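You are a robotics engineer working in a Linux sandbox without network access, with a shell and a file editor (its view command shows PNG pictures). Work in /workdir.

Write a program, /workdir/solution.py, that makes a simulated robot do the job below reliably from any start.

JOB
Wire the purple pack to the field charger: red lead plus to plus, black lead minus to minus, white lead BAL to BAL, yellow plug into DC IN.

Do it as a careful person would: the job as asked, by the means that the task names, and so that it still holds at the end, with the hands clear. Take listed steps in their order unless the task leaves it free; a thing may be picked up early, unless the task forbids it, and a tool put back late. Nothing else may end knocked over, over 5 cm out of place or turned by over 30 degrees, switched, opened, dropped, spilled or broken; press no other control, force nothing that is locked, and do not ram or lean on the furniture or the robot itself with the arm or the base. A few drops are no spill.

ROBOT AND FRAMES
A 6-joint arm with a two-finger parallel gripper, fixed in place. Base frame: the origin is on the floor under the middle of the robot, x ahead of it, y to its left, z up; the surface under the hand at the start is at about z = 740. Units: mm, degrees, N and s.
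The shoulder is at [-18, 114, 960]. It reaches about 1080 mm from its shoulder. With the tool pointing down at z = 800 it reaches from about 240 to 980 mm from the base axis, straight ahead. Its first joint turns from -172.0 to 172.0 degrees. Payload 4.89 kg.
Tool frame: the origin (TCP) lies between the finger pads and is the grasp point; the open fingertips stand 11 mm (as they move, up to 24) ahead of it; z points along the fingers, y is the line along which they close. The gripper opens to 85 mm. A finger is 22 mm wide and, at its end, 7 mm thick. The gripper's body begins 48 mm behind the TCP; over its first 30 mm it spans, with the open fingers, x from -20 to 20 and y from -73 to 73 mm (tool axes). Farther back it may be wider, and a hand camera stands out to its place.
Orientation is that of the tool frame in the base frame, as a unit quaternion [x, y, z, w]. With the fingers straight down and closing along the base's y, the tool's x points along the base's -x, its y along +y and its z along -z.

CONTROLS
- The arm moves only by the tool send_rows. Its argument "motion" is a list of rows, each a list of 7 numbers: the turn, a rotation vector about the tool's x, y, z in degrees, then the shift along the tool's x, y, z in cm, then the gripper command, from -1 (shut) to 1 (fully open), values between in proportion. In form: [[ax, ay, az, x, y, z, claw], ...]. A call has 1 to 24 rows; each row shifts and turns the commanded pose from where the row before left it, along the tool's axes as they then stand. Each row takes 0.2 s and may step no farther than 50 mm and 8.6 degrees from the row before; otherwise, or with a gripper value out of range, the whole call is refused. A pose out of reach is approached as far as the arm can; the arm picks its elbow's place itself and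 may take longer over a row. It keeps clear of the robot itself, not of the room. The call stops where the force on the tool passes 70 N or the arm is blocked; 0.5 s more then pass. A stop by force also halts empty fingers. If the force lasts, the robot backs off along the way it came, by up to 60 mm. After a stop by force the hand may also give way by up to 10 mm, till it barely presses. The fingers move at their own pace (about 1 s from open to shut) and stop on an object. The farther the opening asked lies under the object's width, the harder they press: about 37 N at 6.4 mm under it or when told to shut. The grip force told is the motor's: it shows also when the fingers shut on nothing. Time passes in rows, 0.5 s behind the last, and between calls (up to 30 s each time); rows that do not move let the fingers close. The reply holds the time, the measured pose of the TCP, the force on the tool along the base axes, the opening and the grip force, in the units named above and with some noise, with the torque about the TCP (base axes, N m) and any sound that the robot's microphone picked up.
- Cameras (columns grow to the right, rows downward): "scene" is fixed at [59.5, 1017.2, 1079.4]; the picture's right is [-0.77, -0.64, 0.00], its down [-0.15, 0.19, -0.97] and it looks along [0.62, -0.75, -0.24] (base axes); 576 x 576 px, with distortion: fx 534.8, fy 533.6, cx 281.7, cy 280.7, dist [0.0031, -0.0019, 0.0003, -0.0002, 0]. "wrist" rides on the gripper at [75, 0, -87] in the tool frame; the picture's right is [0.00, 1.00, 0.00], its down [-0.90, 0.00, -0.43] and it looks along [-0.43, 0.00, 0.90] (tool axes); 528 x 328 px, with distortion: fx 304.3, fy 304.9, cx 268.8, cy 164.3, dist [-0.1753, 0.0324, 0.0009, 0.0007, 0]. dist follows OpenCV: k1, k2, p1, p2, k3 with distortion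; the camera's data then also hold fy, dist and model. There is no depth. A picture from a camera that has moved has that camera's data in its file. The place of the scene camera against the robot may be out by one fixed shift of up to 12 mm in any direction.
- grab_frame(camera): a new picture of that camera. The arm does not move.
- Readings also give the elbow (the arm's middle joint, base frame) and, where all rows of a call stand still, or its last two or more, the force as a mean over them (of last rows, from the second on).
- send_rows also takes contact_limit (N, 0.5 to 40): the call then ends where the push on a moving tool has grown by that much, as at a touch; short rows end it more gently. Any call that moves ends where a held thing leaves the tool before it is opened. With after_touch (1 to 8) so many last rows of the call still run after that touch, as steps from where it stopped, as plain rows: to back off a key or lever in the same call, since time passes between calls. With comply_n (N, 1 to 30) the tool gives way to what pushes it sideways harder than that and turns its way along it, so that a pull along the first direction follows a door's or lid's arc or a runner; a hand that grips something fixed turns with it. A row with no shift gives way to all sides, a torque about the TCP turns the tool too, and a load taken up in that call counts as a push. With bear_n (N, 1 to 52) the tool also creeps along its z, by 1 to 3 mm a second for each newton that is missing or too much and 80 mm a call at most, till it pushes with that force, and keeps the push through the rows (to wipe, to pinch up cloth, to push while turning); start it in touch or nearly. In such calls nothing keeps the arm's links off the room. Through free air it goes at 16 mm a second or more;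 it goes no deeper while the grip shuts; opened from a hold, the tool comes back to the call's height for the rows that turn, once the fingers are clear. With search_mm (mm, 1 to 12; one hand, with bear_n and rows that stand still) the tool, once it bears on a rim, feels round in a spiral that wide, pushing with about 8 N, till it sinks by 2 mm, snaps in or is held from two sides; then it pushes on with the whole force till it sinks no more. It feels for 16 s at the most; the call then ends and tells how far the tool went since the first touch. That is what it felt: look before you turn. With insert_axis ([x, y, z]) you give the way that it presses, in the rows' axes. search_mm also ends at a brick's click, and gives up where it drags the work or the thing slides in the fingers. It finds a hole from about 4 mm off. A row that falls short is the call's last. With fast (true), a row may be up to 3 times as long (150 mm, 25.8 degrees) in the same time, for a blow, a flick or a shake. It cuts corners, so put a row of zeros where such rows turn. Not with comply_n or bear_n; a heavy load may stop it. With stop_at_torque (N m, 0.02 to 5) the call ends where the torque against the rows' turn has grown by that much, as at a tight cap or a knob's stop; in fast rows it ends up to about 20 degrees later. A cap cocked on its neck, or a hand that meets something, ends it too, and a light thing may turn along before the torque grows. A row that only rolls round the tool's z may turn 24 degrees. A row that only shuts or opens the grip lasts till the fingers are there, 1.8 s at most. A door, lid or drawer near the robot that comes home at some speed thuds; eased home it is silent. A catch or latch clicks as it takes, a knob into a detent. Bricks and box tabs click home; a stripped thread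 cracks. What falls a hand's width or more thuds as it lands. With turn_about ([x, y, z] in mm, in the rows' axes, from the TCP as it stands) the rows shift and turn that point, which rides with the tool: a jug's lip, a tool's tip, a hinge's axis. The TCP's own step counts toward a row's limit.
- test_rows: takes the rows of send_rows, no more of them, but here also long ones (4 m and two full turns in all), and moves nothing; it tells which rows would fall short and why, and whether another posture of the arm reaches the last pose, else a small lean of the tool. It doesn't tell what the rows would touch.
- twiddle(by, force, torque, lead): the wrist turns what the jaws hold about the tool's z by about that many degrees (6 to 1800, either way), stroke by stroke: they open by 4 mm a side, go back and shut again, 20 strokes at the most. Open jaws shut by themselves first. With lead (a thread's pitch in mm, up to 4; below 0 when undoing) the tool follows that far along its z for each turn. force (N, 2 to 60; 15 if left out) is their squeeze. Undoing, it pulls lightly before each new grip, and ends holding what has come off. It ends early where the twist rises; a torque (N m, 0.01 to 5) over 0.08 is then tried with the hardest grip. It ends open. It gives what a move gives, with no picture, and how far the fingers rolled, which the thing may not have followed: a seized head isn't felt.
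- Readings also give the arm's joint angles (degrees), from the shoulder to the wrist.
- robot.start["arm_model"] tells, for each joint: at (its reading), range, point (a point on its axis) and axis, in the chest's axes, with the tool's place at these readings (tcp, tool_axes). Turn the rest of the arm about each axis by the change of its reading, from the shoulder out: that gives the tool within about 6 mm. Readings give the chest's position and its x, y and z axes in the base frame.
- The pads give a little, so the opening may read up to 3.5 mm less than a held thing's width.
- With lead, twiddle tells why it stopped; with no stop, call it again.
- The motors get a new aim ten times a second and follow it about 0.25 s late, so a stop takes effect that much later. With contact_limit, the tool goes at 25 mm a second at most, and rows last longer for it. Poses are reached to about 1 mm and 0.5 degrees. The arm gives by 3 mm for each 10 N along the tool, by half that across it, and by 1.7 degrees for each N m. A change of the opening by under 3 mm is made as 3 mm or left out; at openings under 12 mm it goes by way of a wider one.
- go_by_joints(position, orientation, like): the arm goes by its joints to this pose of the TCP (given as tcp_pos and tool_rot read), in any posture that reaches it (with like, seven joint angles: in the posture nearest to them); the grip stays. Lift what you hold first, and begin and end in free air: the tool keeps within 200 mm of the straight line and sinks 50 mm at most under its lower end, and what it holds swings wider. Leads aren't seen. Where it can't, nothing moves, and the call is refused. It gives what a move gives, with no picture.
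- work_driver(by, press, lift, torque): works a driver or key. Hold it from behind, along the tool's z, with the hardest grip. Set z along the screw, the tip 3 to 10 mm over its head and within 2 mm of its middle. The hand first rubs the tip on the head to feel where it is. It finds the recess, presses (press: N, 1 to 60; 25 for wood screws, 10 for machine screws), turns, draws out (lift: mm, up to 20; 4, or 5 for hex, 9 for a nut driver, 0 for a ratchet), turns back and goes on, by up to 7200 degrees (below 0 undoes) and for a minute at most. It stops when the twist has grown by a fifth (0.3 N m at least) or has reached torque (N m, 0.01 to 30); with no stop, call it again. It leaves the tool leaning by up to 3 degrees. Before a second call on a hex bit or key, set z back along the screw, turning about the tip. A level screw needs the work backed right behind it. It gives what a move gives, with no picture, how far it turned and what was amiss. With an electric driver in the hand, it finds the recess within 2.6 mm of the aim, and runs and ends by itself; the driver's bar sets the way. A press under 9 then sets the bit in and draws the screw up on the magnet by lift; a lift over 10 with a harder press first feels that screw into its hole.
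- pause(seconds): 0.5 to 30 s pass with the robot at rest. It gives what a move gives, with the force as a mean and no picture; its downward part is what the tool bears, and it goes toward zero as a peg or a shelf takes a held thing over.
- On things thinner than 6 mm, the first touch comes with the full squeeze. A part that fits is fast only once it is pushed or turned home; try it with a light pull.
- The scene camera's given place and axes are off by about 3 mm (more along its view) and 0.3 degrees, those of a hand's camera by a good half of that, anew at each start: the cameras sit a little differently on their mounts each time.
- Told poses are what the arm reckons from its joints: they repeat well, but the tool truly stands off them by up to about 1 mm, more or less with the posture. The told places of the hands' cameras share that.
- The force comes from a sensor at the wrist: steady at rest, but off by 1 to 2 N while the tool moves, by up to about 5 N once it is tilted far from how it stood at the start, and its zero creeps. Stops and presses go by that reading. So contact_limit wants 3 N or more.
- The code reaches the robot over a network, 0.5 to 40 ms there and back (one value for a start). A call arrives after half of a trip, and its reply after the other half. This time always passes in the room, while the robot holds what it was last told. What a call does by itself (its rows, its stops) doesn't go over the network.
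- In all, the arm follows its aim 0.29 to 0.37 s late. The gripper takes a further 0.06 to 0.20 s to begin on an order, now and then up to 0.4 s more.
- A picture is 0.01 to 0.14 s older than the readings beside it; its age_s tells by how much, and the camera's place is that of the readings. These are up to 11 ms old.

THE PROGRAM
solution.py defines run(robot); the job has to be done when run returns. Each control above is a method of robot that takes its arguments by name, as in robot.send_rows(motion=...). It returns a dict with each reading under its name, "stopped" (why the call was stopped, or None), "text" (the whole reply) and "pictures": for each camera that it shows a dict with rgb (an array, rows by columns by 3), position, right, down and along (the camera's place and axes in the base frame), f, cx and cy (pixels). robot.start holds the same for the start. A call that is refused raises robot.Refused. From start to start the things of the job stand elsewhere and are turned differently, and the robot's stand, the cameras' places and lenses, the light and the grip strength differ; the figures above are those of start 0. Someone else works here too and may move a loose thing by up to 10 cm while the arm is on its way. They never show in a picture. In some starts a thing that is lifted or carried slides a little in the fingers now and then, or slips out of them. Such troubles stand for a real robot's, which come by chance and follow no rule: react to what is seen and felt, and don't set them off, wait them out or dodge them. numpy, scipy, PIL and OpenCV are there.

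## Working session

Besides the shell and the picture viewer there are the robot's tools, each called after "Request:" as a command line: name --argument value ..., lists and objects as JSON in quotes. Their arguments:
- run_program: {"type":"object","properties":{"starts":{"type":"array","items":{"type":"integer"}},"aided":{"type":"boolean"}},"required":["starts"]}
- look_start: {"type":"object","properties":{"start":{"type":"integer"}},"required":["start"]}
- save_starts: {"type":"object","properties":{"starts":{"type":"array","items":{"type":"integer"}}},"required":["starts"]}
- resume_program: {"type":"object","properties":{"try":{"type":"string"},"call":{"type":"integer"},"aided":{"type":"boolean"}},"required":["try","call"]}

Start 0 reads:
time_s: 0.0
tcp_pos: [391.4, 391.6, 1077.9]
tool_rot: [0.0, 1.0, 0.0, 0.0]
force: [0.0, 0.0, 0.0]
moment: [0.0, 0.0, 0.0]
gripper_width: 85.1
grasp_force: 0.1
joint angles: [34.6, 1.2, 0.0, 98.4, 99.5, 90.1, 34.6]
elbow: [62.9, 11.1, 1385.0]
chest position: [0.1, -0.0, 960.0]
chest axes: [[1.0, 0.0, 0.0], [0.0, 1.0, 0.0], [0.0, 0.0, 1.0]]
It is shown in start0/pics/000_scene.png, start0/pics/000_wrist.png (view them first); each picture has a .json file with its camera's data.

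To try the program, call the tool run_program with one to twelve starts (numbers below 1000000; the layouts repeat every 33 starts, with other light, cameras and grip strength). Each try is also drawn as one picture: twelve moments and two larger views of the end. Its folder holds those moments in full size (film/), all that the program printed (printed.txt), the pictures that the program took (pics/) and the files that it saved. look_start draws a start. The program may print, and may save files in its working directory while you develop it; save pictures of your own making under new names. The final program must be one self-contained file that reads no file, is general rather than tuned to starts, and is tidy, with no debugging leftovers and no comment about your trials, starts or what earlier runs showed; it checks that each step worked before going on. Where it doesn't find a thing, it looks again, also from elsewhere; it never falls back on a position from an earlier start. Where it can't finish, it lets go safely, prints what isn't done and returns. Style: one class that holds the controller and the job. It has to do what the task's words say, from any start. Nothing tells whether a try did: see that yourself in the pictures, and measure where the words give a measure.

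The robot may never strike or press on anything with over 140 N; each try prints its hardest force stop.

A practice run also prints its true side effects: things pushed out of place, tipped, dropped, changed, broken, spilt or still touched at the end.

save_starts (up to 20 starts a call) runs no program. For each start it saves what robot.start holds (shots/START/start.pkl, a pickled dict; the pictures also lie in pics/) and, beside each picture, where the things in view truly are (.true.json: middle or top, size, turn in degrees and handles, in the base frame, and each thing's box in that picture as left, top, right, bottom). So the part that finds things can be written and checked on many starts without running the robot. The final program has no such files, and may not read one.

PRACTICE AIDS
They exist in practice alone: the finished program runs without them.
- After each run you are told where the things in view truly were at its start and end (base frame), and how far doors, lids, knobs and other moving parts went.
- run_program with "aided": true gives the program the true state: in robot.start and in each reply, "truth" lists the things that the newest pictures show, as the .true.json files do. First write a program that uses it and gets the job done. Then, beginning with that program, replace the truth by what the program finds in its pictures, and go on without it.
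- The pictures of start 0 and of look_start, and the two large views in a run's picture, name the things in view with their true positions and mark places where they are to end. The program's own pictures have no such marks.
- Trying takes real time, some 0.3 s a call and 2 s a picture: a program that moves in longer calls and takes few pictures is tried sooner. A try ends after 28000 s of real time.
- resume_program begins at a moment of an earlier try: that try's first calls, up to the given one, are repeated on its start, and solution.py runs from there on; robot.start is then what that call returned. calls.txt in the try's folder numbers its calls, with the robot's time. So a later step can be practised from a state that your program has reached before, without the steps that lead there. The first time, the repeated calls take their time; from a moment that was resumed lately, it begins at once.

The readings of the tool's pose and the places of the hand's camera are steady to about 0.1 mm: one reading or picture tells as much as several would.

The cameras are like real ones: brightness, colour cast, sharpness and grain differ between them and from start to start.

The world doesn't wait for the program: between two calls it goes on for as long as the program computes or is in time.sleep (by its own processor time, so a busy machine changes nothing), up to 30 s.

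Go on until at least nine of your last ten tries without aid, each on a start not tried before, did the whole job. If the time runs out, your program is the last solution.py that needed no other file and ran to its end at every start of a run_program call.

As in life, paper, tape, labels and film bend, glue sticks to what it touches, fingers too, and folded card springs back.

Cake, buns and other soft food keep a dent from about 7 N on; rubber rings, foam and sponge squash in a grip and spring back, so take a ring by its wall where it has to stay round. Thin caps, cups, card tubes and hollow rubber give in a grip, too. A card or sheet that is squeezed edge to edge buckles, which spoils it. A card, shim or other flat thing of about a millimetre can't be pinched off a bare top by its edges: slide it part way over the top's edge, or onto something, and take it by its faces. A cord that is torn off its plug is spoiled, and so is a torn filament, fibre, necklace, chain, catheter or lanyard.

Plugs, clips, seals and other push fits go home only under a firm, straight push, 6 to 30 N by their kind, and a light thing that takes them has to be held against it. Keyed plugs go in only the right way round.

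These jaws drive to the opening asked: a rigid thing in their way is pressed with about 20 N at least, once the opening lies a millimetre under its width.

```bash
cd /workdir; ls -laR . | head -50; cat start0/pics/*.json; nproc; free -g; python3 -c "import cv2, numpy, scipy; print(cv2.__version__, numpy.__version__, scipy.__version__)"; pip list 2>/dev/null
```

```text
.:
total 16
drwxr-xr-x  4 agent agent 4096 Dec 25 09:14 .
drwxr-xr-x 22 root  root  4096 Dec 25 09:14 ..
drwxr-xr-x  2 agent agent 4096 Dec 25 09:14 pics
drwxr-xr-x  3 agent agent 4096 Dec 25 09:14 start0

./pics:
total 8
drwxr-xr-x 2 agent agent 4096 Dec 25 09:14 .
drwxr-xr-x 4 agent agent 4096 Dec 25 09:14 ..

./start0:
total 12
drwxr-xr-x 3 agent agent 4096 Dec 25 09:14 .
drwxr-xr-x 4 agent agent 4096 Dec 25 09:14 ..
drwxr-xr-x 2 agent agent 4096 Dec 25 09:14 pics

./start0/pics:
total 752
drwxr-xr-x 2 agent agent   4096 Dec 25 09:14 .
drwxr-xr-x 3 agent agent   4096 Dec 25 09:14 ..
-rw-r--r-- 1 agent agent    275 Jan  1  1970 000_scene.json
-rw-r--r-- 1 agent agent 515023 Jan  1  1970 000_scene.png
-rw-r--r-- 1 agent agent    272 Jan  1  1970 000_wrist.json
-rw-r--r-- 1 agent agent 236743 Jan  1  1970 000_wrist.png
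{"position": [59.5, 1017.2, 1079.4], "right": [-0.7711, -0.6367, 0.0], "down": [-0.153, 0.1853, -0.9707], "along": [0.6181, -0.7485, -0.2403], "f": 534.8, "cx": 281.7, "cy": 280.7, "fy": 533.6, "dist": [0.0031, -0.0019, 0.0003, -0.0002, 0], "model": "radial", "age_s": 0.038}{"position": [315.9, 390.9, 1165.4], "right": [-0.0017, 1.0, -0.0011], "down": [0.9019, 0.002, 0.4318], "along": [0.4318, -0.0003, -0.9019], "f": 304.3, "cx": 268.8, "cy": 164.3, "fy": 304.9, "dist": [-0.1753, 0.0324, 0.0009, 0.0007, 0], "model": "radial", "age_s": 0.043}2
               total        used        free      shared  buff/cache   available
Mem:               3           0           3           0           0           3
Swap:              0           0           0
4.12.0 2.3.5 1.16.1
```

View /workdir/start0/pics/000_scene.png

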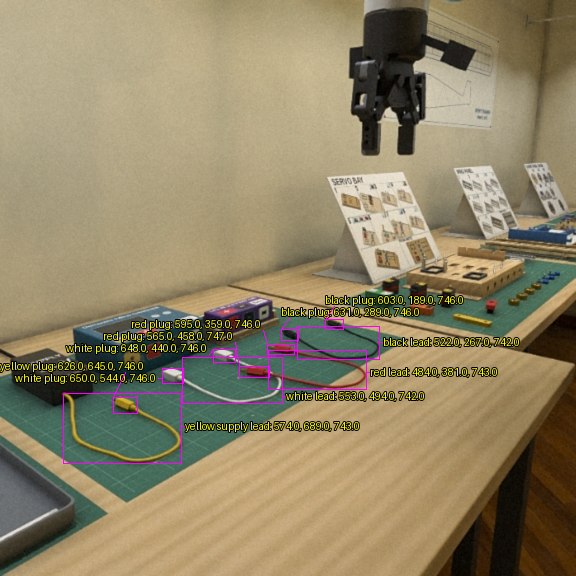

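View /workdir/start0/pics/000_wrist.png

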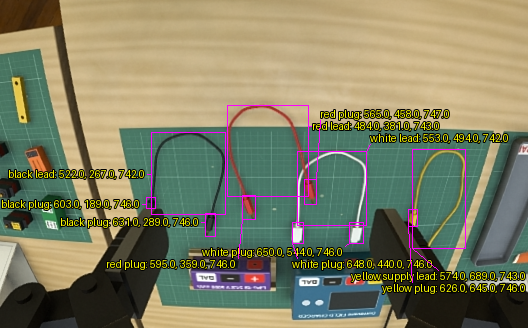

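Request:
save_starts --starts '[0,1,2,3,4,5,6,7,8,9,10,11,12,13,14,15,16,17,18,19]'

```text
shots/0: start.pkl, pics/000_scene.true.json, pics/000_wrist.true.json
shots/1: start.pkl, pics/000_scene.true.json, pics/000_wrist.true.json
shots/2: start.pkl, pics/000_scene.true.json, pics/000_wrist.true.json
shots/3: start.pkl, pics/000_scene.true.json, pics/000_wrist.true.json
shots/4: start.pkl, pics/000_scene.true.json, pics/000_wrist.true.json
shots/5: start.pkl, pics/000_scene.true.json, pics/000_wrist.true.json
shots/6: start.pkl, pics/000_scene.true.json, pics/000_wrist.true.json
shots/7: start.pkl, pics/000_scene.true.json, pics/000_wrist.true.json
shots/8: start.pkl, pics/000_scene.true.json, pics/000_wrist.true.json
shots/9: start.pkl, pics/000_scene.true.json, pics/000_wrist.true.json
shots/10: start.pkl, pics/000_scene.true.json, pics/000_wrist.true.json
shots/11: start.pkl, pics/000_scene.true.json, pics/000_wrist.true.json
shots/12: start.pkl, pics/000_scene.true.json, pics/000_wrist.true.json
shots/13: start.pkl, pics/000_scene.true.json, pics/000_wrist.true.json
shots/14: start.pkl, pics/000_scene.true.json, pics/000_wrist.true.json
shots/15: start.pkl, pics/000_scene.true.json, pics/000_wrist.true.json
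shots/16: start.pkl, pics/000_scene.true.json, pics/000_wrist.true.json
shots/17: start.pkl, pics/000_scene.true.json, pics/000_wrist.true.json
shots/18: start.pkl, pics/000_scene.true.json, pics/000_wrist.true.json
shots/19: start.pkl, pics/000_scene.true.json, pics/000_wrist.true.json
```

Request:
save_starts --starts '[20,21,22,23,24,25,26,27,28,29,30,31,32]'

```text
shots/20: start.pkl, pics/000_scene.true.json, pics/000_wrist.true.json
shots/21: start.pkl, pics/000_scene.true.json, pics/000_wrist.true.json
shots/22: start.pkl, pics/000_scene.true.json, pics/000_wrist.true.json
shots/23: start.pkl, pics/000_scene.true.json, pics/000_wrist.true.json
shots/24: start.pkl, pics/000_scene.true.json, pics/000_wrist.true.json
shots/25: start.pkl, pics/000_scene.true.json, pics/000_wrist.true.json
shots/26: start.pkl, pics/000_scene.true.json, pics/000_wrist.true.json
shots/27: start.pkl, pics/000_scene.true.json, pics/000_wrist.true.json
shots/28: start.pkl, pics/000_scene.true.json, pics/000_wrist.true.json
shots/29: start.pkl, pics/000_scene.true.json, pics/000_wrist.true.json
shots/30: start.pkl, pics/000_scene.true.json, pics/000_wrist.true.json
shots/31: start.pkl, pics/000_scene.true.json, pics/000_wrist.true.json
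shots/32: start.pkl, pics/000_scene.true.json, pics/000_wrist.true.json
```

```bash
cd /workdir; ls -R shots/0; cat shots/0/pics/*.true.json; python3 -c "
import pickle,numpy as np
s=pickle.load(open('shots/0/start.pkl','rb'))
def show(d,ind=0):
    for k,v in d.items():
        if isinstance(v,dict): print(' '*ind,k); show(v,ind+2)
        elif isinstance(v,np.ndarray) and v.size>20: print(' '*ind,k,v.shape,v.dtype)
        else: print(' '*ind,k,repr(v))
show(s)
"
```

```text
shots/0:
pics
start.pkl

shots/0/pics:
000_scene.json
000_scene.png
000_scene.true.json
000_wrist.json
000_wrist.png
000_wrist.true.json
{"time_s": 0.0, "things": [{"name": "white lead", "centre": [553.0, 494.0, 742.0], "corners": [[515.0, 536.0, 742.0], [519.0, 452.0, 742.0], [627.0, 440.0, 746.0], [629.0, 544.0, 746.0]], "top_z": 746.0, "box": [182, 357, 282, 403]}, {"name": "white plug", "centre": [650.0, 544.0, 746.0], "size": [17.0, 12.0, 43.0], "yaw": -91.0, "tilt": 90, "foot_top_z": [740.0, 752.0], "box": [162, 368, 183, 383]}, {"name": "white plug", "centre": [648.0, 440.0, 746.0], "size": [17.0, 12.0, 43.0], "yaw": -91.0, "tilt": 90, "foot_top_z": [740.0, 752.0], "box": [213, 349, 235, 362]}, {"name": "red lead", "centre": [484.0, 381.0, 743.0], "corners": [[435.0, 405.0, 742.0], [452.0, 337.0, 742.0], [572.0, 352.0, 746.0], [542.0, 451.0, 748.0]], "top_z": 748.0, "box": [268, 350, 366, 389]}, {"name": "red plug", "centre": [565.0, 458.0, 747.0], "size": [14.0, 12.0, 50.0], "yaw": -74.0, "tilt": 87, "foot_top_z": [739.0, 754.0], "box": [239, 366, 269, 377]}, {"name": "red plug", "centre": [595.0, 359.0, 746.0], "size": [14.0, 12.0, 50.0], "yaw": -74.0, "tilt": 90, "foot_top_z": [740.0, 752.0], "box": [267, 344, 294, 354]}, {"name": "black lead", "centre": [522.0, 267.0, 742.0], "corners":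 [[478.0, 235.0, 742.0], [580.0, 196.0, 746.0], [608.0, 296.0, 746.0], [496.0, 317.0, 742.0]], "top_z": 746.0, "box": [297, 326, 379, 359]}, {"name": "black plug", "centre": [631.0, 289.0, 746.0], "size": [14.0, 12.0, 50.0], "yaw": -106.0, "tilt": 90, "foot_top_z": [740.0, 752.0], "box": [281, 329, 298, 340]}, {"name": "black plug", "centre": [603.0, 189.0, 746.0], "size": [14.0, 12.0, 50.0], "yaw": -106.0, "tilt": 90, "foot_top_z": [740.0, 752.0], "box": [325, 319, 343, 329]}, {"name": "yellow supply lead", "centre": [574.0, 689.0, 743.0], "corners": [[504.0, 708.0, 742.0], [503.0, 657.0, 742.0], [697.0, 690.0, 755.0], [697.0, 690.0, 755.0]], "top_z": 755.0, "box": [63, 393, 181, 463]}, {"name": "yellow plug", "centre": [626.0, 645.0, 746.0], "size": [14.0, 12.0, 45.0], "yaw": -87.0, "tilt": 90, "foot_top_z": [740.0, 752.0], "box": [113, 397, 137, 413]}]}{"time_s": 0.0, "things": [{"name": "white lead", "centre": [553.0, 494.0, 742.0], "corners": [[515.0, 536.0, 742.0], [519.0, 452.0, 742.0], [627.0, 440.0, 746.0], [629.0, 544.0, 746.0]], "top_z": 746.0, "box": [297, 151, 366, 225]}, {"name": "white plug", "centre": [650.0, 544.0, 746.0], "size": [17.0, 12.0, 43.0], "yaw": -91.0, "tilt": 90, "foot_top_z": [740.0, 752.0], "box": [349, 222, 363, 243]}, {"name": "white plug", "centre": [648.0, 440.0, 746.0], "size": [17.0, 12.0, 43.0], "yaw": -91.0, "tilt": 90, "foot_top_z": [740.0, 752.0], "box": [292, 222, 303, 243]}, {"name": "red lead", "centre": [484.0, 381.0, 743.0], "corners": [[435.0, 405.0, 742.0], [452.0, 337.0, 742.0], [572.0, 352.0, 746.0], [542.0, 451.0, 748.0]], "top_z": 748.0, "box": [227, 105, 308, 196]}, {"name": "red plug", "centre": [565.0, 458.0, 747.0], "size": [14.0, 12.0, 50.0], "yaw": -74.0, "tilt": 87, "foot_top_z": [739.0, 754.0], "box": [304, 179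, 316, 204]}, {"name": "red plug", "centre": [595.0, 359.0, 746.0], "size": [14.0, 12.0, 50.0], "yaw": -74.0, "tilt": 90, "foot_top_z": [740.0, 752.0], "box": [242, 195, 255, 219]}, {"name": "black lead", "centre": [522.0, 267.0, 742.0], "corners": [[478.0, 235.0, 742.0], [580.0, 196.0, 746.0], [608.0, 296.0, 746.0], [496.0, 317.0, 742.0]], "top_z": 746.0, "box": [151, 132, 225, 214]}, {"name": "black plug", "centre": [631.0, 289.0, 746.0], "size": [14.0, 12.0, 50.0], "yaw": -106.0, "tilt": 90, "foot_top_z": [740.0, 752.0], "box": [205, 213, 215, 236]}, {"name": "black plug", "centre": [603.0, 189.0, 746.0], "size": [14.0, 12.0, 50.0], "yaw": -106.0, "tilt": 90, "foot_top_z": [740.0, 752.0], "box": [146, 197, 155, 208]}, {"name": "yellow supply lead", "centre": [574.0, 689.0, 743.0], "corners": [[504.0, 708.0, 742.0], [503.0, 657.0, 742.0], [697.0, 690.0, 755.0], [697.0, 690.0, 755.0]], "top_z": 755.0, "box": [412, 149, 465, 248]}, {"name": "yellow plug", "centre": [626.0, 645.0, 746.0], "size": [14.0, 12.0, 45.0], "yaw": -87.0, "tilt": 90, "foot_top_z": [740.0, 752.0], "box": [408, 209, 417, 226]}]} stopped None
 text 'time_s: 0.0\ntcp_pos: [391.4, 391.6, 1077.9]\ntool_rot: [0.0, 1.0, 0.0, 0.0]\nforce: [0.0, 0.0, 0.0]\nmoment: [0.0, 0.0, 0.0]\ngripper_width: 85.1\ngrasp_force: 0.1\njoint angles: [34.6, 1.2, 0.0, 98.4, 99.5, 90.1, 34.6]\nelbow: [62.9, 11.1, 1385.0]\nchest position: [0.1, -0.0, 960.0]\nchest axes: [[1.0, 0.0, 0.0], [0.0, 1.0, 0.0], [0.0, 0.0, 1.0]]'
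 time_s 0.0
 tcp_pos [391.4, 391.6, 1077.9]
 tool_rot [0.0, 1.0, 0.0, 0.0]
 force [0.0, 0.0, 0.0]
 moment [0.0, 0.0, 0.0]
 gripper_width 85.1
 grasp_force 0.1
 joint angles [34.6, 1.2, 0.0, 98.4, 99.5, 90.1, 34.6]
 elbow [62.9, 11.1, 1385.0]
 chest position [0.1, -0.0, 960.0]
 chest axes [[1.0, 0.0, 0.0], [0.0, 1.0, 0.0], [0.0, 0.0, 1.0]]
 pictures
   scene
     position array([  59.5, 1017.2, 1079.4])
     right array([-0.7711, -0.6367,  0.    ])
     down array([-0.153 ,  0.1853, -0.9707])
     along array([ 0.6181, -0.7485, -0.2403])
     f 534.8
     cx 281.7
     cy 280.7
     fy 533.6
     dist array([ 0.0031, -0.0019,  0.0003, -0.0002,  0.    ])
     model 'radial'
     age_s 0.038
     rgb (576, 576, 3) uint8
   wrist
     position array([ 315.9,  390.9, 1165.4])
     right array([-0.0017,  1.    , -0.0011])
     down array([0.9019, 0.002 , 0.4318])
     along array([ 4.318e-01, -3.000e-04, -9.019e-01])
     f 304.3
     cx 268.8
     cy 164.3
     fy 304.9
     dist array([-0.1753,  0.0324,  0.0009,  0.0007,  0.    ])
     model 'radial'
     age_s 0.043
     rgb (328, 528, 3) uint8
 arm_model
   at [34.63, 1.18, 0.0, 98.36, 99.53, 90.05, 34.58]
   range [[-170.0, 170.0], [-95.0, 112.0], [0.0, 0.0], [2.0, 164.0], [-66.0, 273.0], [-170.0, 170.0], [-175.0, 175.0]]
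   point [[60.0, 0.0, 0.0], [-18.4, 113.6, 0.0], [-18.4, 113.6, 0.0], [63.2, 10.7, 424.9], [381.3, 230.4, 360.0], [309.1, 334.9, 360.0], [391.5, 391.6, 260.0]]
   axis [[0.0, 0.0, 1.0], [-0.5682, 0.8229, 0.0], [0.0, 0.0, 0.0], [-0.5682, 0.8229, 0.0], [0.5682, -0.8229, 0.0], [-0.8229, -0.5682, 0.0002], [0.0004, -0.0008, -1.0]]
   slides [False, False, False, False, False, False, False]
   tcp [391.5, 391.5, 117.9]
   tool_axes [[-1.0, -0.0008, -0.0004], [-0.0008, 1.0, -0.0008], [0.0004, -0.0008, -1.0]]
```

```bash
cd /workdir; mkdir -p dev; cat > dev/mont.py <<'E'
import pickle,numpy as np,cv2,json
for part in range(3):
    ims=[]
    for i in range(part*12,min(33,part*12+12)):
        s=pickle.load(open(f'shots/{i}/start.pkl','rb'))
        im=s['pictures']['wrist']['rgb'][...,::-1].copy()
        cv2.putText(im,str(i),(5,25),0,1,(0,0,255),2)
        ims.append(im)
    while len(ims)<12: ims.append(np.zeros_like(ims[0]))
    cv2.imwrite(f'dev/m_w{part}.png',np.vstack([np.hstack(ims[r*3:r*3+3]) for r in range(4)]))
for i in range(33):
    s=pickle.load(open(f'shots/{i}/start.pkl','rb'))
    t=json.load(open(f'shots/{i}/pics/000_wrist.true.json'))
    print(i,s['tcp_pos'],s['tool_rot'],s['chest position'],s['pictures']['scene']['position'],s['pictures']['wrist']['f'],s['pictures']['wrist']['rgb'].shape,s['arm_model']['point'][0])
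E
python3 dev/mont.py
```

```text
0 [391.4, 391.6, 1077.9] [0.0, 1.0, 0.0, 0.0] [0.1, -0.0, 960.0] [  59.5 1017.2 1079.4] 304.3 (328, 528, 3) [60.0, 0.0, 0.0]
1 [542.8, 138.7, 1078.7] [0.0, 1.0, 0.0, 0.0] [0.2, -0.0, 960.0] [ 319.4 1145.7 1132.5] 304.3 (328, 528, 3) [60.0, 0.0, 0.0]
2 [525.9, 311.3, 997.9] [-0.001, 1.0, 0.0, 0.001] [-0.1, 0.0, 960.0] [-558.7  663.5 1094.9] 304.3 (328, 528, 3) [60.0, 0.0, 0.0]
3 [256.1, 535.3, 1099.7] [0.0, 1.0, 0.0, 0.0] [0.0, 0.1, 959.9] [-190.8  712.8 1202. ] 304.3 (328, 528, 3) [60.0, 0.0, 0.0]
4 [627.9, 108.7, 1042.3] [0.001, 1.0, -0.001, -0.001] [0.1, -0.0, 959.9] [  -9.8  682.3 1224.7] 304.3 (328, 528, 3) [60.0, 0.0, 0.0]
5 [533.1, 173.2, 1001.7] [0.0, 1.0, 0.0, 0.0] [-0.2, -0.1, 960.0] [-145.8  779.4 1057.3] 304.3 (328, 528, 3) [60.0, 0.0, 0.0]
6 [455.1, 339.4, 1084.1] [0.0, 1.0, 0.0, 0.0] [-0.1, -0.1, 959.9] [ 521.1  357.1 1758.7] 304.3 (328, 528, 3) [60.0, 0.0, 0.0]
7 [247.1, 362.2, 1024.2] [-0.001, 1.0, 0.0, -0.001] [0.1, -0.1, 960.1] [ 315.1 1212.3 1058.7] 304.3 (328, 528, 3) [60.0, 0.0, 0.0]
8 [543.2, 204.8, 1037.5] [-0.001, 1.0, 0.0, 0.002] [0.0, -0.2, 959.8] [-266.5 1178.  1157.9] 304.3 (328, 528, 3) [60.0, 0.0, 0.0]
9 [158.5, 433.0, 1103.6] [0.0, 1.0, 0.0, 0.0] [-0.1, -0.2, 960.0] [-495.5  954.2 1413. ] 304.3 (328, 528, 3) [60.0, 0.0, 0.0]
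10 [429.2, -268.2, 1056.7] [0.0, 1.0, 0.0, 0.0] [0.0, 0.0, 959.9] [ 148.6 -630.5 1099.3] 304.3 (328, 528, 3) [60.0, 0.0, 0.0]
11 [556.0, 68.1, 1047.5] [0.0, 1.0, -0.001, 0.0] [-0.2, 0.1, 960.1] [  29.2  956.8 1181.3] 304.3 (328, 528, 3) [60.0, 0.0, 0.0]
12 [370.1, 261.1, 1024.3] [-0.001, 1.0, 0.0, -0.001] [0.2, 0.1, 960.1] [ 340.7 1154.8 1136.9] 304.3 (328, 528, 3) [60.0, 0.0, 0.0]
13 [532.5, 173.6, 1014.4] [0.0, 1.0, 0.0, -0.001] [0.0, 0.0, 959.8] [ 719.1 -316.2 1227. ] 304.3 (328, 528, 3) [60.0, 0.0, 0.0]
14 [385.6, 499.1, 1107.3] [0.0, 1.0, 0.0, 0.0] [0.0, 0.0, 959.9] [-167.7  674.5 1218.9] 304.3 (328, 528, 3) [60.0, 0.0, 0.0]
15 [555.1, 75.3, 1045.7] [0.0, 1.0, 0.0, 0.0] [0.1, -0.0, 959.8] [-203.2  625.5 1171.4] 304.3 (328, 528, 3) [60.0, 0.0, 0.0]
16 [229.3, 540.5, 1024.1] [0.001, 1.0, 0.0, 0.001] [-0.2, 0.0, 960.0] [ 167.8  866.5 1586.8] 304.3 (328, 528, 3) [60.0, 0.0, 0.0]
17 [217.0, 414.6, 1059.2] [0.001, 1.0, 0.001, -0.001] [-0.2, -0.2, 959.8] [ 695.4 -314.9 1094.6] 304.3 (328, 528, 3) [60.0, 0.0, 0.0]
18 [396.3, -195.8, 1059.3] [0.0, 1.0, -0.001, -0.001] [0.2, -0.1, 960.0] [ 443.8 -543.7 1451.3] 304.3 (328, 528, 3) [60.0, 0.0, 0.0]
19 [148.5, 424.6, 1025.9] [0.0, 1.0, 0.0, 0.0] [-0.0, -0.1, 960.0] [-101.4 1022.3 1147.3] 304.3 (328, 528, 3) [60.0, 0.0, 0.0]
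20 [471.4, -46.7, 1036.3] [-0.001, 1.0, -0.001, 0.001] [-0.1, 0.0, 960.0] [ -11.8  975.1 1154. ] 304.3 (328, 528, 3) [60.0, 0.0, 0.0]
21 [365.8, 528.1, 1025.7] [0.0, 1.0, 0.0, 0.0] [0.0, -0.1, 960.1] [ 375.3 1149.7 1145. ] 304.3 (328, 528, 3) [60.0, 0.0, 0.0]
22 [234.1, 518.3, 1067.7] [0.0, 1.0, 0.0, 0.0] [0.0, 0.1, 959.9] [  24.2 1066.1 1095.2] 304.3 (328, 528, 3) [60.0, 0.0, 0.0]
23 [172.2, 441.9, 1056.3] [0.0, 1.0, 0.001, 0.0] [-0.0, 0.1, 960.0] [-304.1 1179.  1348.6] 304.3 (328, 528, 3) [60.0, 0.0, 0.0]
24 [327.0, 500.3, 1090.3] [0.0, 1.0, -0.001, 0.0] [0.0, -0.0, 959.9] [ -97.7  726.9 1074.2] 304.3 (328, 528, 3) [60.0, 0.0, 0.0]
25 [109.6, 428.9, 1101.2] [0.0, 1.0, 0.0, 0.0] [-0.2, 0.2, 959.9] [-205.   991.5 1170.3] 304.3 (328, 528, 3) [60.0, 0.0, 0.0]
26 [446.4, -394.5, 1070.1] [0.0, 1.0, 0.0, 0.0] [-0.0, -0.0, 960.0] [ 167.2  661.3 1077.2] 304.3 (328, 528, 3) [60.0, 0.0, 0.0]
27 [562.1, -102.1, 1097.1] [0.0, 1.0, 0.0, 0.0] [0.0, 0.1, 959.9] [-197.6  478.1 1150.6] 304.3 (328, 528, 3) [60.0, 0.0, 0.0]
28 [379.7, 255.3, 1058.1] [0.0, 1.0, 0.0, 0.0] [0.0, -0.1, 960.1] [  32.1  887.5 1085.1] 304.3 (328, 528, 3) [60.0, 0.0, 0.0]
29 [526.5, 288.5, 1030.1] [0.0, 1.0, 0.0, 0.0] [0.1, 0.2, 960.1] [-436.4  821.4 1344.9] 304.3 (328, 528, 3) [60.0, 0.0, 0.0]
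30 [271.3, 563.8, 1000.4] [0.001, 1.0, -0.001, -0.001] [0.0, 0.1, 959.8] [ 234.2  870.7 1549.2] 304.3 (328, 528, 3) [60.0, 0.0, 0.0]
31 [515.0, 221.3, 1004.5] [0.0, 1.0, 0.0, 0.0] [-0.0, 0.1, 960.0] [  36.9  941.8 1132.9] 304.3 (328, 528, 3) [60.0, 0.0, 0.0]
32 [523.3, 302.4, 1033.6] [0.0, 1.0, 0.0, 0.001] [-0.1, -0.1, 960.0] [ 177.8 -617.8 1098.7] 304.3 (328, 528, 3) [60.0, 0.0, 0.0]
```

View /workdir/dev/m_w0.png

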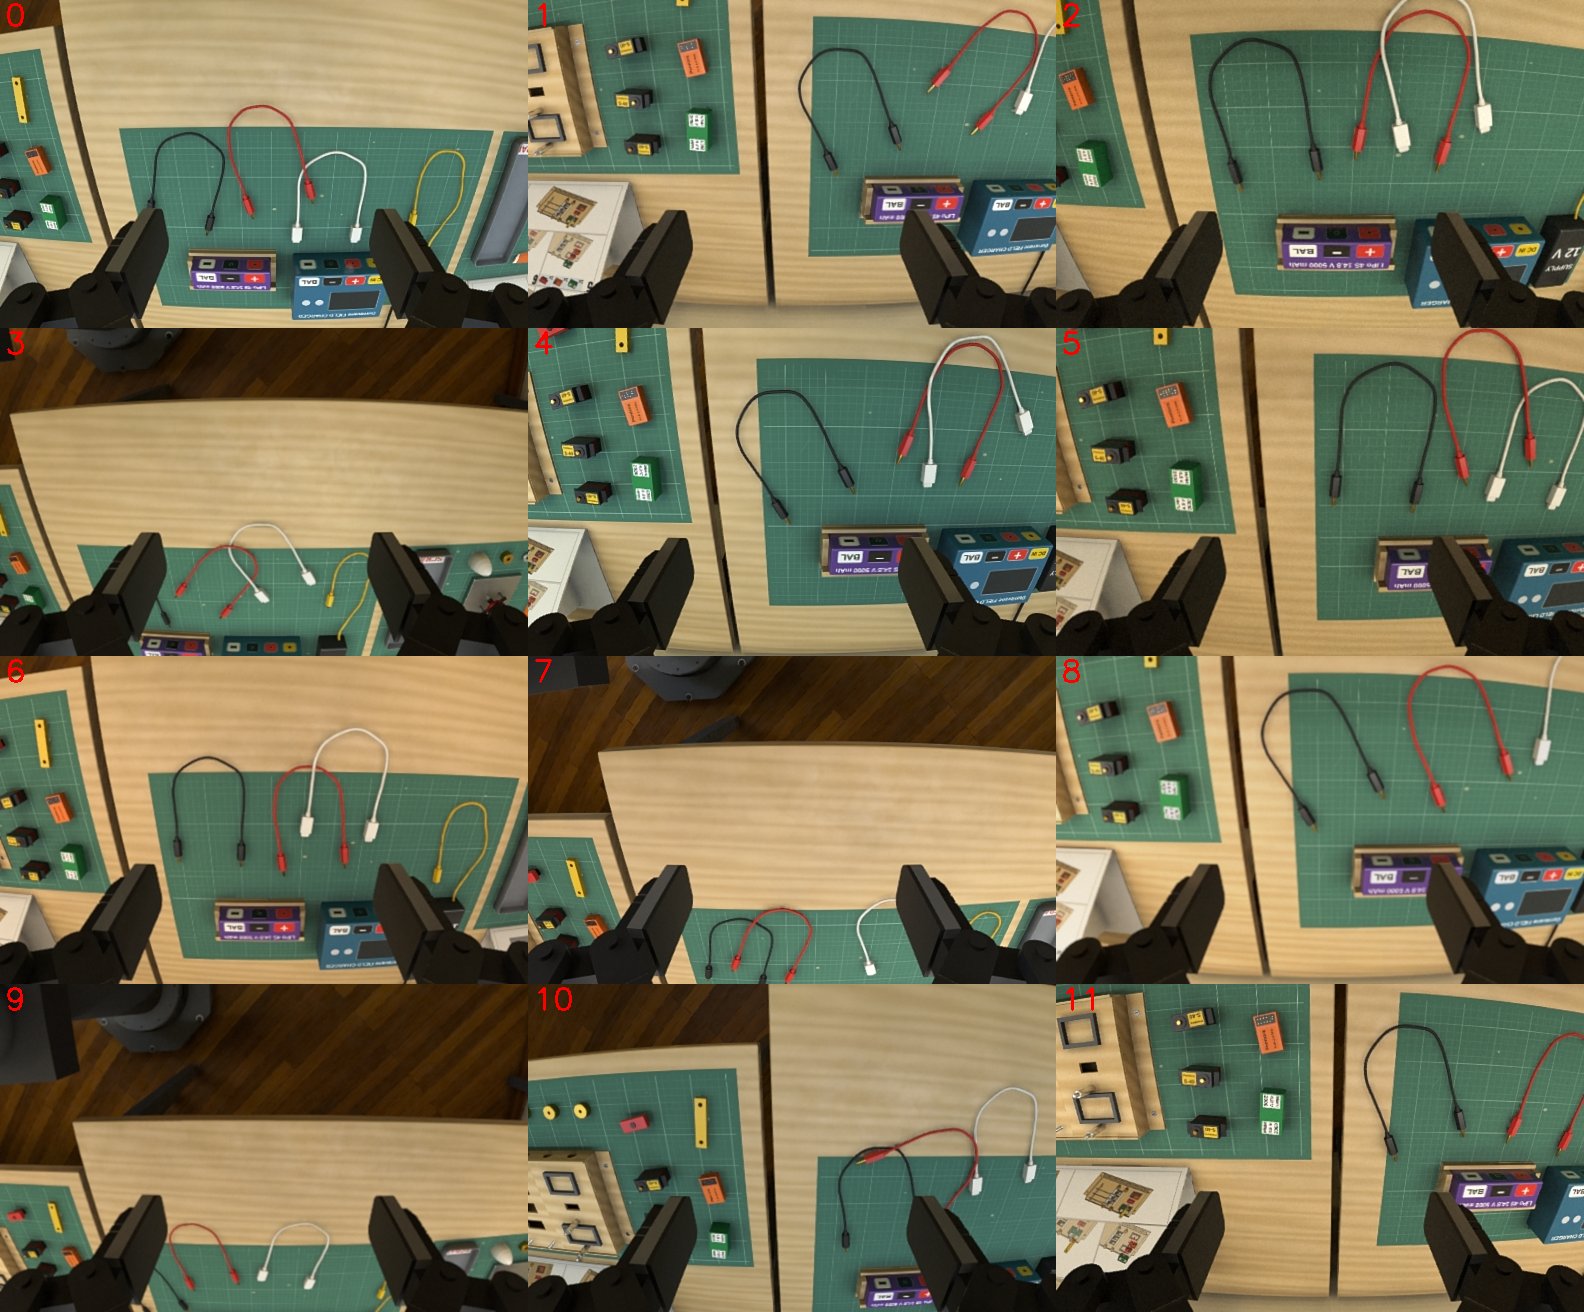

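View /workdir/dev/m_w1.png

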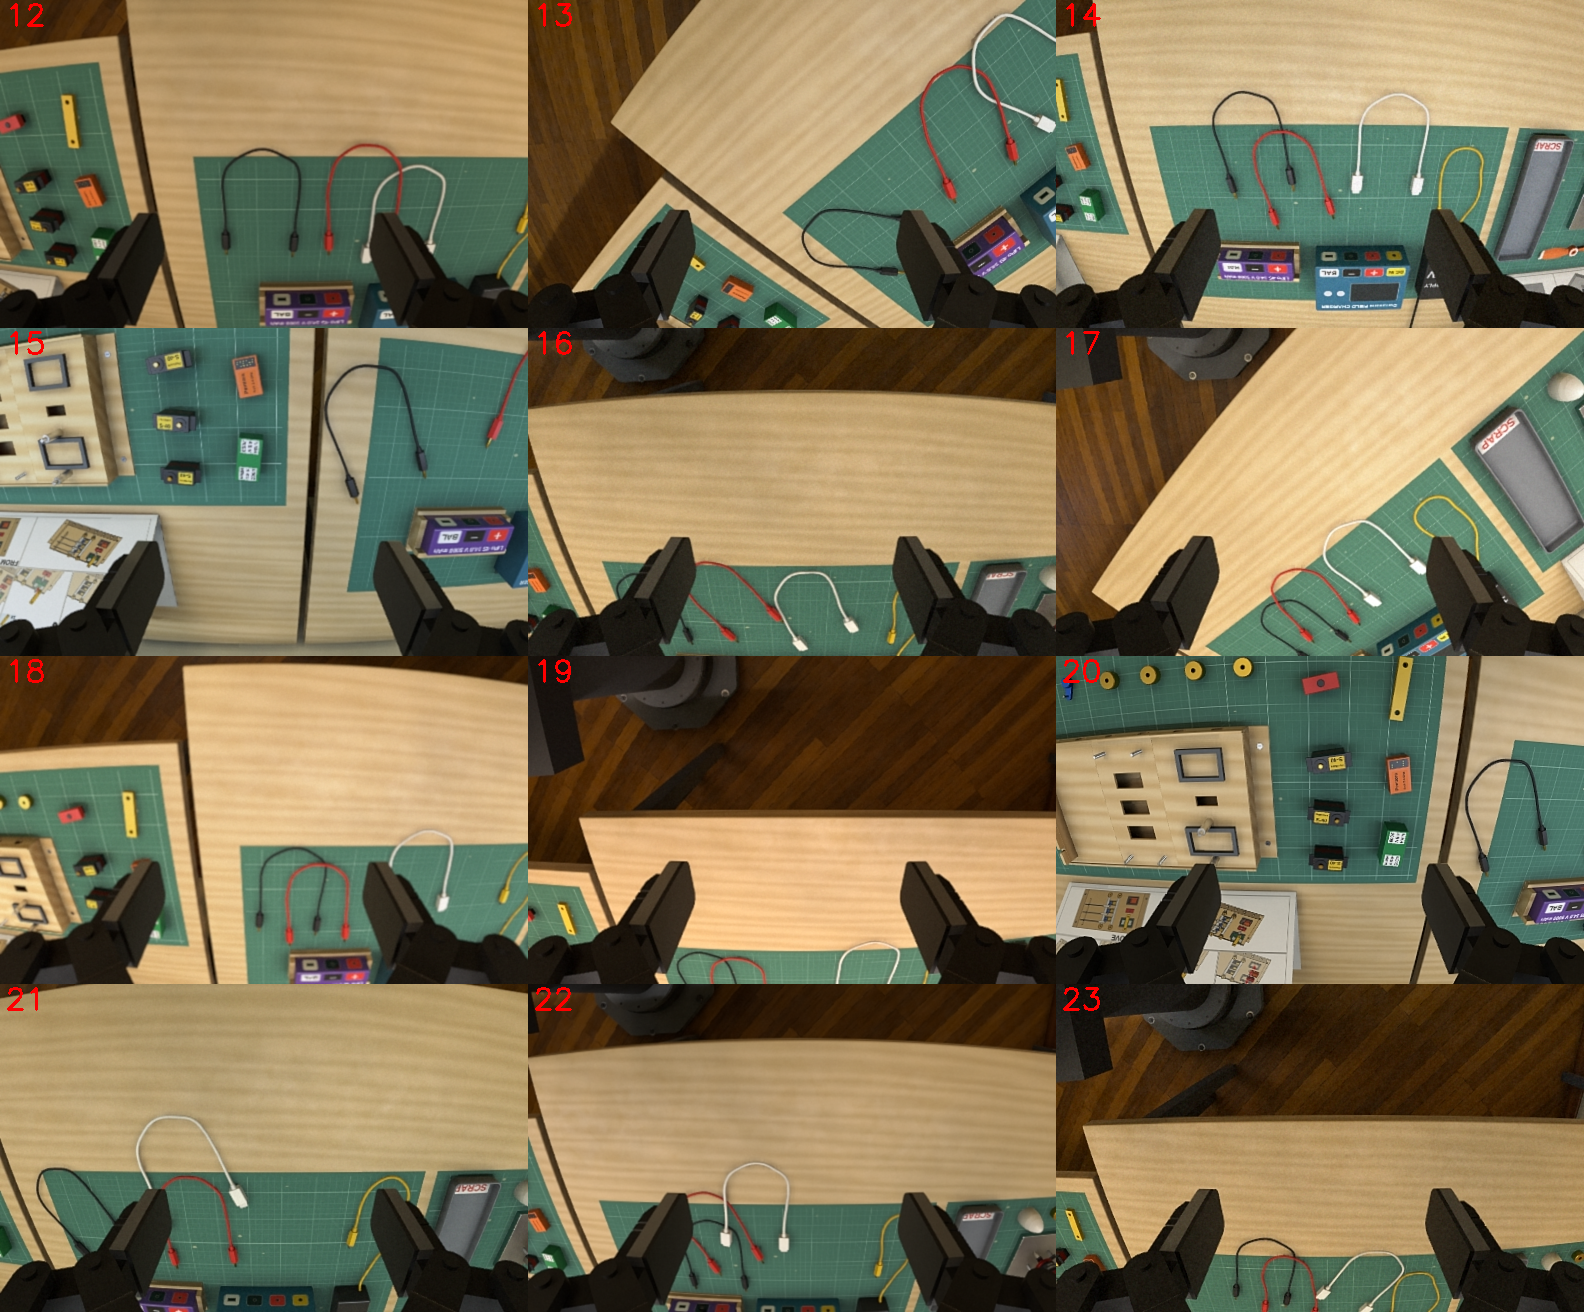

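View /workdir/dev/m_w2.png

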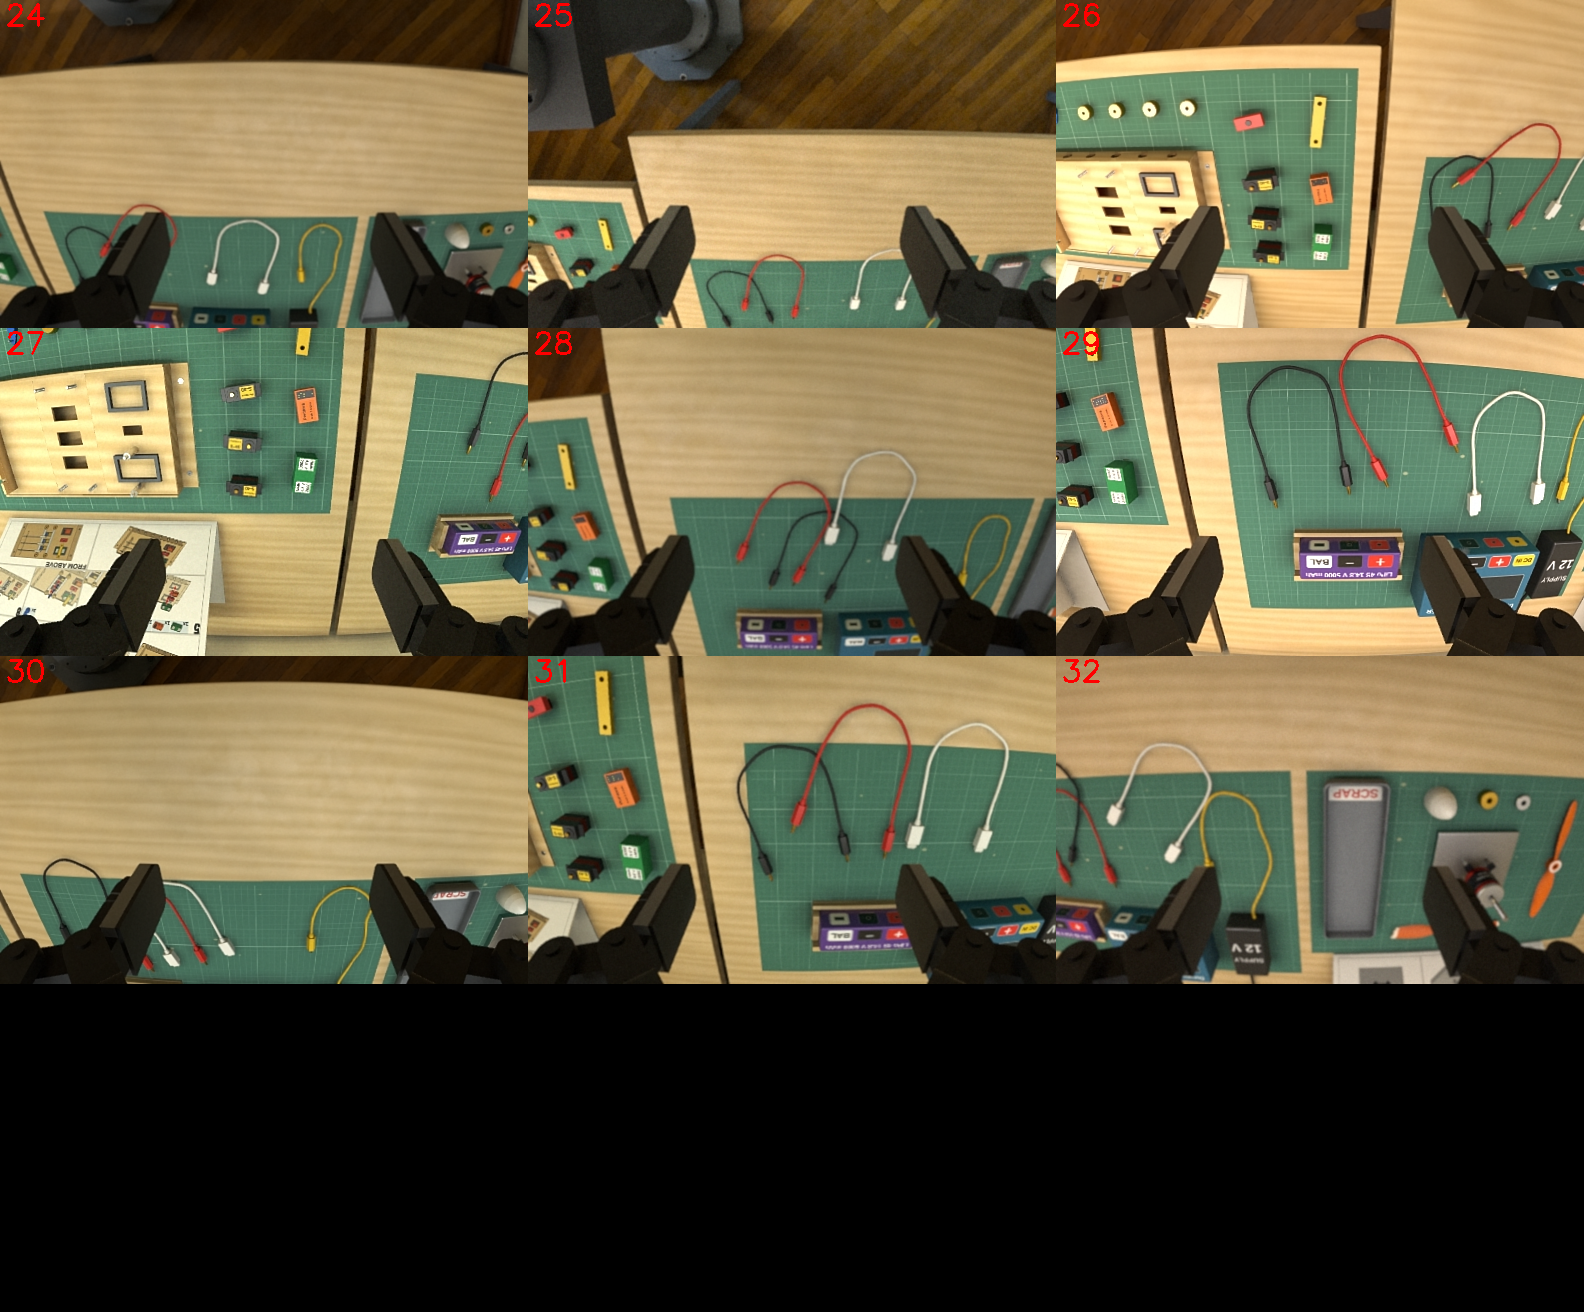

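```bash
cd /workdir; cat > dev/tr.py <<'E'
import json
for i in range(33):
    d={}
    for c in ('wrist','scene'):
        for t in json.load(open(f'shots/{i}/pics/000_{c}.true.json'))['things']:
            d[(t['name'],tuple(t['centre']))]=t
    print(i,' '.join(f"{k[0][0]}({int(k[1][0])},{int(k[1][1])},{int(k[1][2])},y{t['yaw']:.0f},t{t.get('tilt')}{'' if t['size'][0]>t['size'][1] else 'X'})" for k,t in sorted(d.items()) if 'plug' in k[0]), set(k[0] for k in d if 'plug' not in k[0] and 'lead' not in k[0]) or '')
E
python3 dev/tr.py
```

```text
0 b(603,189,746,y-106,t90) b(631,289,746,y-106,t90) r(565,458,747,y-74,t87) r(595,359,746,y-74,t90) w(648,440,746,y-91,t90) w(650,544,746,y-91,t90) y(626,645,746,y-87,t90) 
1 b(622,286,746,y-65,t90) b(666,192,746,y-65,t90) r(536,339,746,y-127,t90) r(598,423,746,y-127,t90) w(559,488,746,y-102,t90) w(582,590,746,y-102,t90) y(589,666,746,y-84,t90) {'orange receiver', 'green receiver battery', 'yellow battery keeper', 'black servo'}
2 b(611,299,746,y-80,t90) b(629,197,746,y-80,t90) r(583,350,746,y-98,t90) r(599,455,746,y-99,t90) w(548,498,746,y-73,t90) w(575,400,746,y-75,t90) y(568,687,746,y-87,t90) {'orange receiver', 'green receiver battery', 'yellow battery keeper', 'purple hard-case pack'}
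3 b(697,314,746,y-80,t90) b(715,212,746,y-80,t90) r(609,360,746,y-124,t90) r(667,446,746,y-124,t90) w(570,611,746,y-62,t90) w(617,522,747,y-59,t87) y(633,659,746,y-93,t90) 
4 b(714,178,746,y-61,t90) b(764,87,746,y-61,t90) r(668,253,746,y-106,t90) r(700,352,746,y-105,t90) w(624,428,746,y-58,t90) w(704,294,746,y-87,t90) y(729,575,746,y-97,t90) {'green receiver battery', 'purple hard-case pack', 'orange receiver', 'yellow battery keeper', 'black servo'}
5 b(616,185,746,y-95,t90) b(626,289,746,y-95,t90) r(561,436,746,y-70,t87) r(588,346,746,y-67,t90) w(612,396,746,y-97,t90) w(626,499,746,y-97,t90) y(630,696,746,y-89,t90) {'green receiver battery', 'purple hard-case pack', 'orange receiver', 'yellow battery keeper', 'black servo'}
6 b(637,192,746,y-94,t90) b(643,296,746,y-94,t90) r(648,466,746,y-82,t90) r(663,363,746,y-82,t90) w(590,399,746,y-95,t89) w(600,503,746,y-95,t90) y(692,644,746,y-84,t90) {'purple hard-case pack'}
7 b(668,194,746,y-102,t90) b(690,295,746,y-102,t90) r(637,250,746,y-109,t90) r(672,348,746,y-110,t90) w(618,597,746,y-72,t90) w(649,498,746,y-72,t90) y(649,668,746,y-89,t90) 
8 b(595,272,746,y-62,t90) b(645,181,746,y-62,t90) r(566,452,746,y-62,t90) r(615,360,746,y-62,t90) w(540,605,746,y-90,t90) w(541,501,746,y-90,t90) y(599,640,746,y-83,t90) {'green receiver battery', 'purple hard-case pack', 'orange receiver', 'yellow battery keeper', 'black servo'}
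9 b(704,236,746,y-69,t90) b(741,138,746,y-69,t90) r(596,364,746,y-75,t90) r(623,263,746,y-75,t90) w(584,422,746,y-105,t90) w(611,522,746,y-105,t90) y(658,692,746,y-94,t90) 
10 b(669,-69,746,y-72,t90) b(719,-187,746,y-84,t90) r(557,-161,746,y-156,t88) r(719,-39,746,y-105,t90) w(585,118,746,y-78,t90) w(606,20,746,y-78,t90) y(730,277,746,y-93,t90) {'green receiver battery', 'red switch unit', 'orange receiver', 'yellow battery keeper', 'black servo'}
11 b(624,261,746,y-67,t90) b(664,165,746,y-67,t90) r(632,348,746,y-102,t90) r(654,450,746,y-102,t90) w(582,516,746,y-111,t90) w(620,613,746,y-111,t90) y(605,677,746,y-88,t90) {'orange receiver', 'green receiver battery', 'black servo'}
12 b(600,196,746,y-92,t90) b(603,300,746,y-92,t90) r(592,458,746,y-84,t90) r(601,355,746,y-85,t90) w(622,523,746,y-90,t90) w(623,419,746,y-90,t90) y(582,698,746,y-86,t90) {'orange receiver', 'green receiver battery', 'yellow battery keeper', 'purple hard-case pack'}
13 b(717,344,746,y-8,t90) b(820,329,746,y-8,t90) r(606,477,746,y-58,t87) r(667,394,746,y-58,t90) w(462,545,746,y-15,t90) w(562,518,746,y-18,t90) y(456,658,746,y-38,t90) {'orange receiver', 'yellow battery keeper', 'purple hard-case pack'}
14 b(550,446,746,y-82,t90) b(567,343,746,y-81,t90) r(609,512,746,y-74,t90) r(633,412,746,y-76,t90) w(557,556,746,y-92,t90) w(561,659,746,y-92,t90) y(630,711,746,y-83,t90) 
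15 b(617,289,746,y-67,t90) b(659,194,746,y-67,t90) r(567,394,746,y-103,t90) r(592,495,746,y-103,t90) w(552,657,746,y-86,t90) w(560,553,746,y-86,t90) y(570,736,746,y-93,t90) {'orange receiver', 'green receiver battery', 'black servo'}
16 b(629,336,746,y-83,t90) b(642,233,746,y-83,t90) r(562,504,746,y-57,t90) r(619,417,746,y-57,t90) w(589,638,746,y-61,t90) w(640,547,746,y-61,t90) y(628,719,746,y-89,t90) 
17 b(649,450,746,y-48,t90) b(719,373,746,y-48,t90) r(595,470,746,y-60,t90) r(648,380,746,y-59,t90) w(471,571,746,y-44,t90) w(545,499,746,y-44,t90) y(461,652,746,y-45,t90) {'white spinner cone'}
18 b(711,-211,746,y-94,t90) b(722,-108,746,y-91,t90) r(741,-52,746,y-85,t90) r(750,-156,746,y-85,t90) w(675,122,746,y-83,t90) w(687,19,746,y-83,t90) y(669,257,746,y-86,t90) {'orange receiver', 'yellow battery keeper', 'red switch unit'}
19 b(666,311,746,y-83,t90) b(678,208,746,y-83,t90) r(681,256,746,y-92,t90) r(684,360,746,y-92,t90) w(633,500,746,y-94,t90) w(641,603,746,y-94,t90) y(655,680,746,y-94,t90) 
20 b(606,299,746,y-63,t90) b(652,206,746,y-63,t90) r(613,512,746,y-79,t90) r(633,410,746,y-79,t90) w(641,673,746,y-83,t90) w(653,569,746,y-83,t90) y(591,710,746,y-96,t90) {'orange receiver', 'yellow battery keeper', 'red switch unit', 'black servo'}
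21 b(622,283,746,y-62,t90) b(670,191,746,y-62,t90) r(667,466,746,y-85,t90) r(676,363,746,y-85,t90) w(544,481,746,y-67,t90) w(591,361,750,y-80,t89) y(627,660,746,y-96,t90) 
22 b(646,311,746,y-88,t90) b(648,415,746,y-89,t90) r(567,447,746,y-70,t90) r(604,361,746,y-67,t90) w(525,394,748,y-97,t87) w(536,495,746,y-92,t90) y(609,675,746,y-92,t90) 
23 b(607,260,746,y-101,t90) b(627,362,746,y-101,t90) r(654,314,746,y-101,t90) r(674,416,746,y-101,t90) w(602,437,746,y-122,t90) w(657,525,746,y-122,t90) y(693,581,746,y-90,t90) 
24 b(742,198,746,y-87,t90) b(747,94,746,y-87,t90) r(643,176,746,y-125,t89) r(703,263,746,y-125,t90) w(699,389,746,y-104,t90) w(724,490,746,y-104,t90) y(693,565,746,y-83,t90) 
25 b(627,367,746,y-77,t90) b(651,266,746,y-76,t90) r(586,314,746,y-103,t88) r(608,423,746,y-99,t90) w(577,553,746,y-95,t90) w(585,657,746,y-95,t90) y(614,735,746,y-95,t90) 
26 b(701,-103,746,y-81,t90) b(717,-206,746,y-81,t90) r(592,-174,746,y-135,t87) r(677,-52,746,y-115,t90) w(657,21,746,y-108,t90) w(688,120,746,y-108,t90) y(687,275,746,y-89,t90) {'orange receiver', 'yellow battery keeper', 'red switch unit', 'black servo'}
27 b(602,224,746,y-101,t90) b(621,342,746,y-94,t90) r(689,295,746,y-96,t90) r(701,397,746,y-96,t90) w(600,462,746,y-116,t90) w(646,555,746,y-116,t90) y(656,630,746,y-90,t90) {'orange receiver', 'green receiver battery', 'black servo'}
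28 b(662,217,746,y-108,t90) b(695,316,746,y-108,t90) r(607,167,746,y-113,t90) r(653,260,746,y-113,t90) w(567,312,747,y-100,t87) w(600,409,746,y-99,t90) y(671,561,746,y-83,t90) 
29 b(608,320,746,y-78,t90) b(629,218,746,y-78,t90) r(548,456,746,y-61,t90) r(599,365,746,y-61,t90) w(627,610,746,y-80,t90) w(645,507,746,y-80,t90) y(625,656,746,y-89,t90) {'orange receiver', 'green receiver battery', 'yellow battery keeper', 'purple hard-case pack'}
30 b(581,209,746,y-90,t90) b(581,313,746,y-90,t90) r(611,451,746,y-73,t90) r(638,351,746,y-75,t90) w(587,497,746,y-69,t90) w(620,399,746,y-71,t90) y(579,633,746,y-87,t90) 
31 b(644,286,746,y-75,t90) b(676,181,746,y-73,t90) r(600,224,746,y-108,t88) r(638,344,746,y-94,t90) w(625,379,746,y-94,t90) w(633,483,746,y-94,t90) y(652,685,746,y-91,t90) {'green receiver battery', 'purple hard-case pack', 'orange receiver', 'yellow battery keeper', 'black servo'}
32 b(653,-209,746,y-115,t90) b(692,-124,746,y-119,t90) r(729,-55,746,y-87,t90) r(735,-159,746,y-87,t90) w(615,-6,746,y-128,t90) w(678,76,746,y-128,t90) y(711,130,746,y-84,t90) {'grey scrap tray', 'motor test stand', 'white spinner cone', 'thick washer', 'knurled propeller nut'}
```

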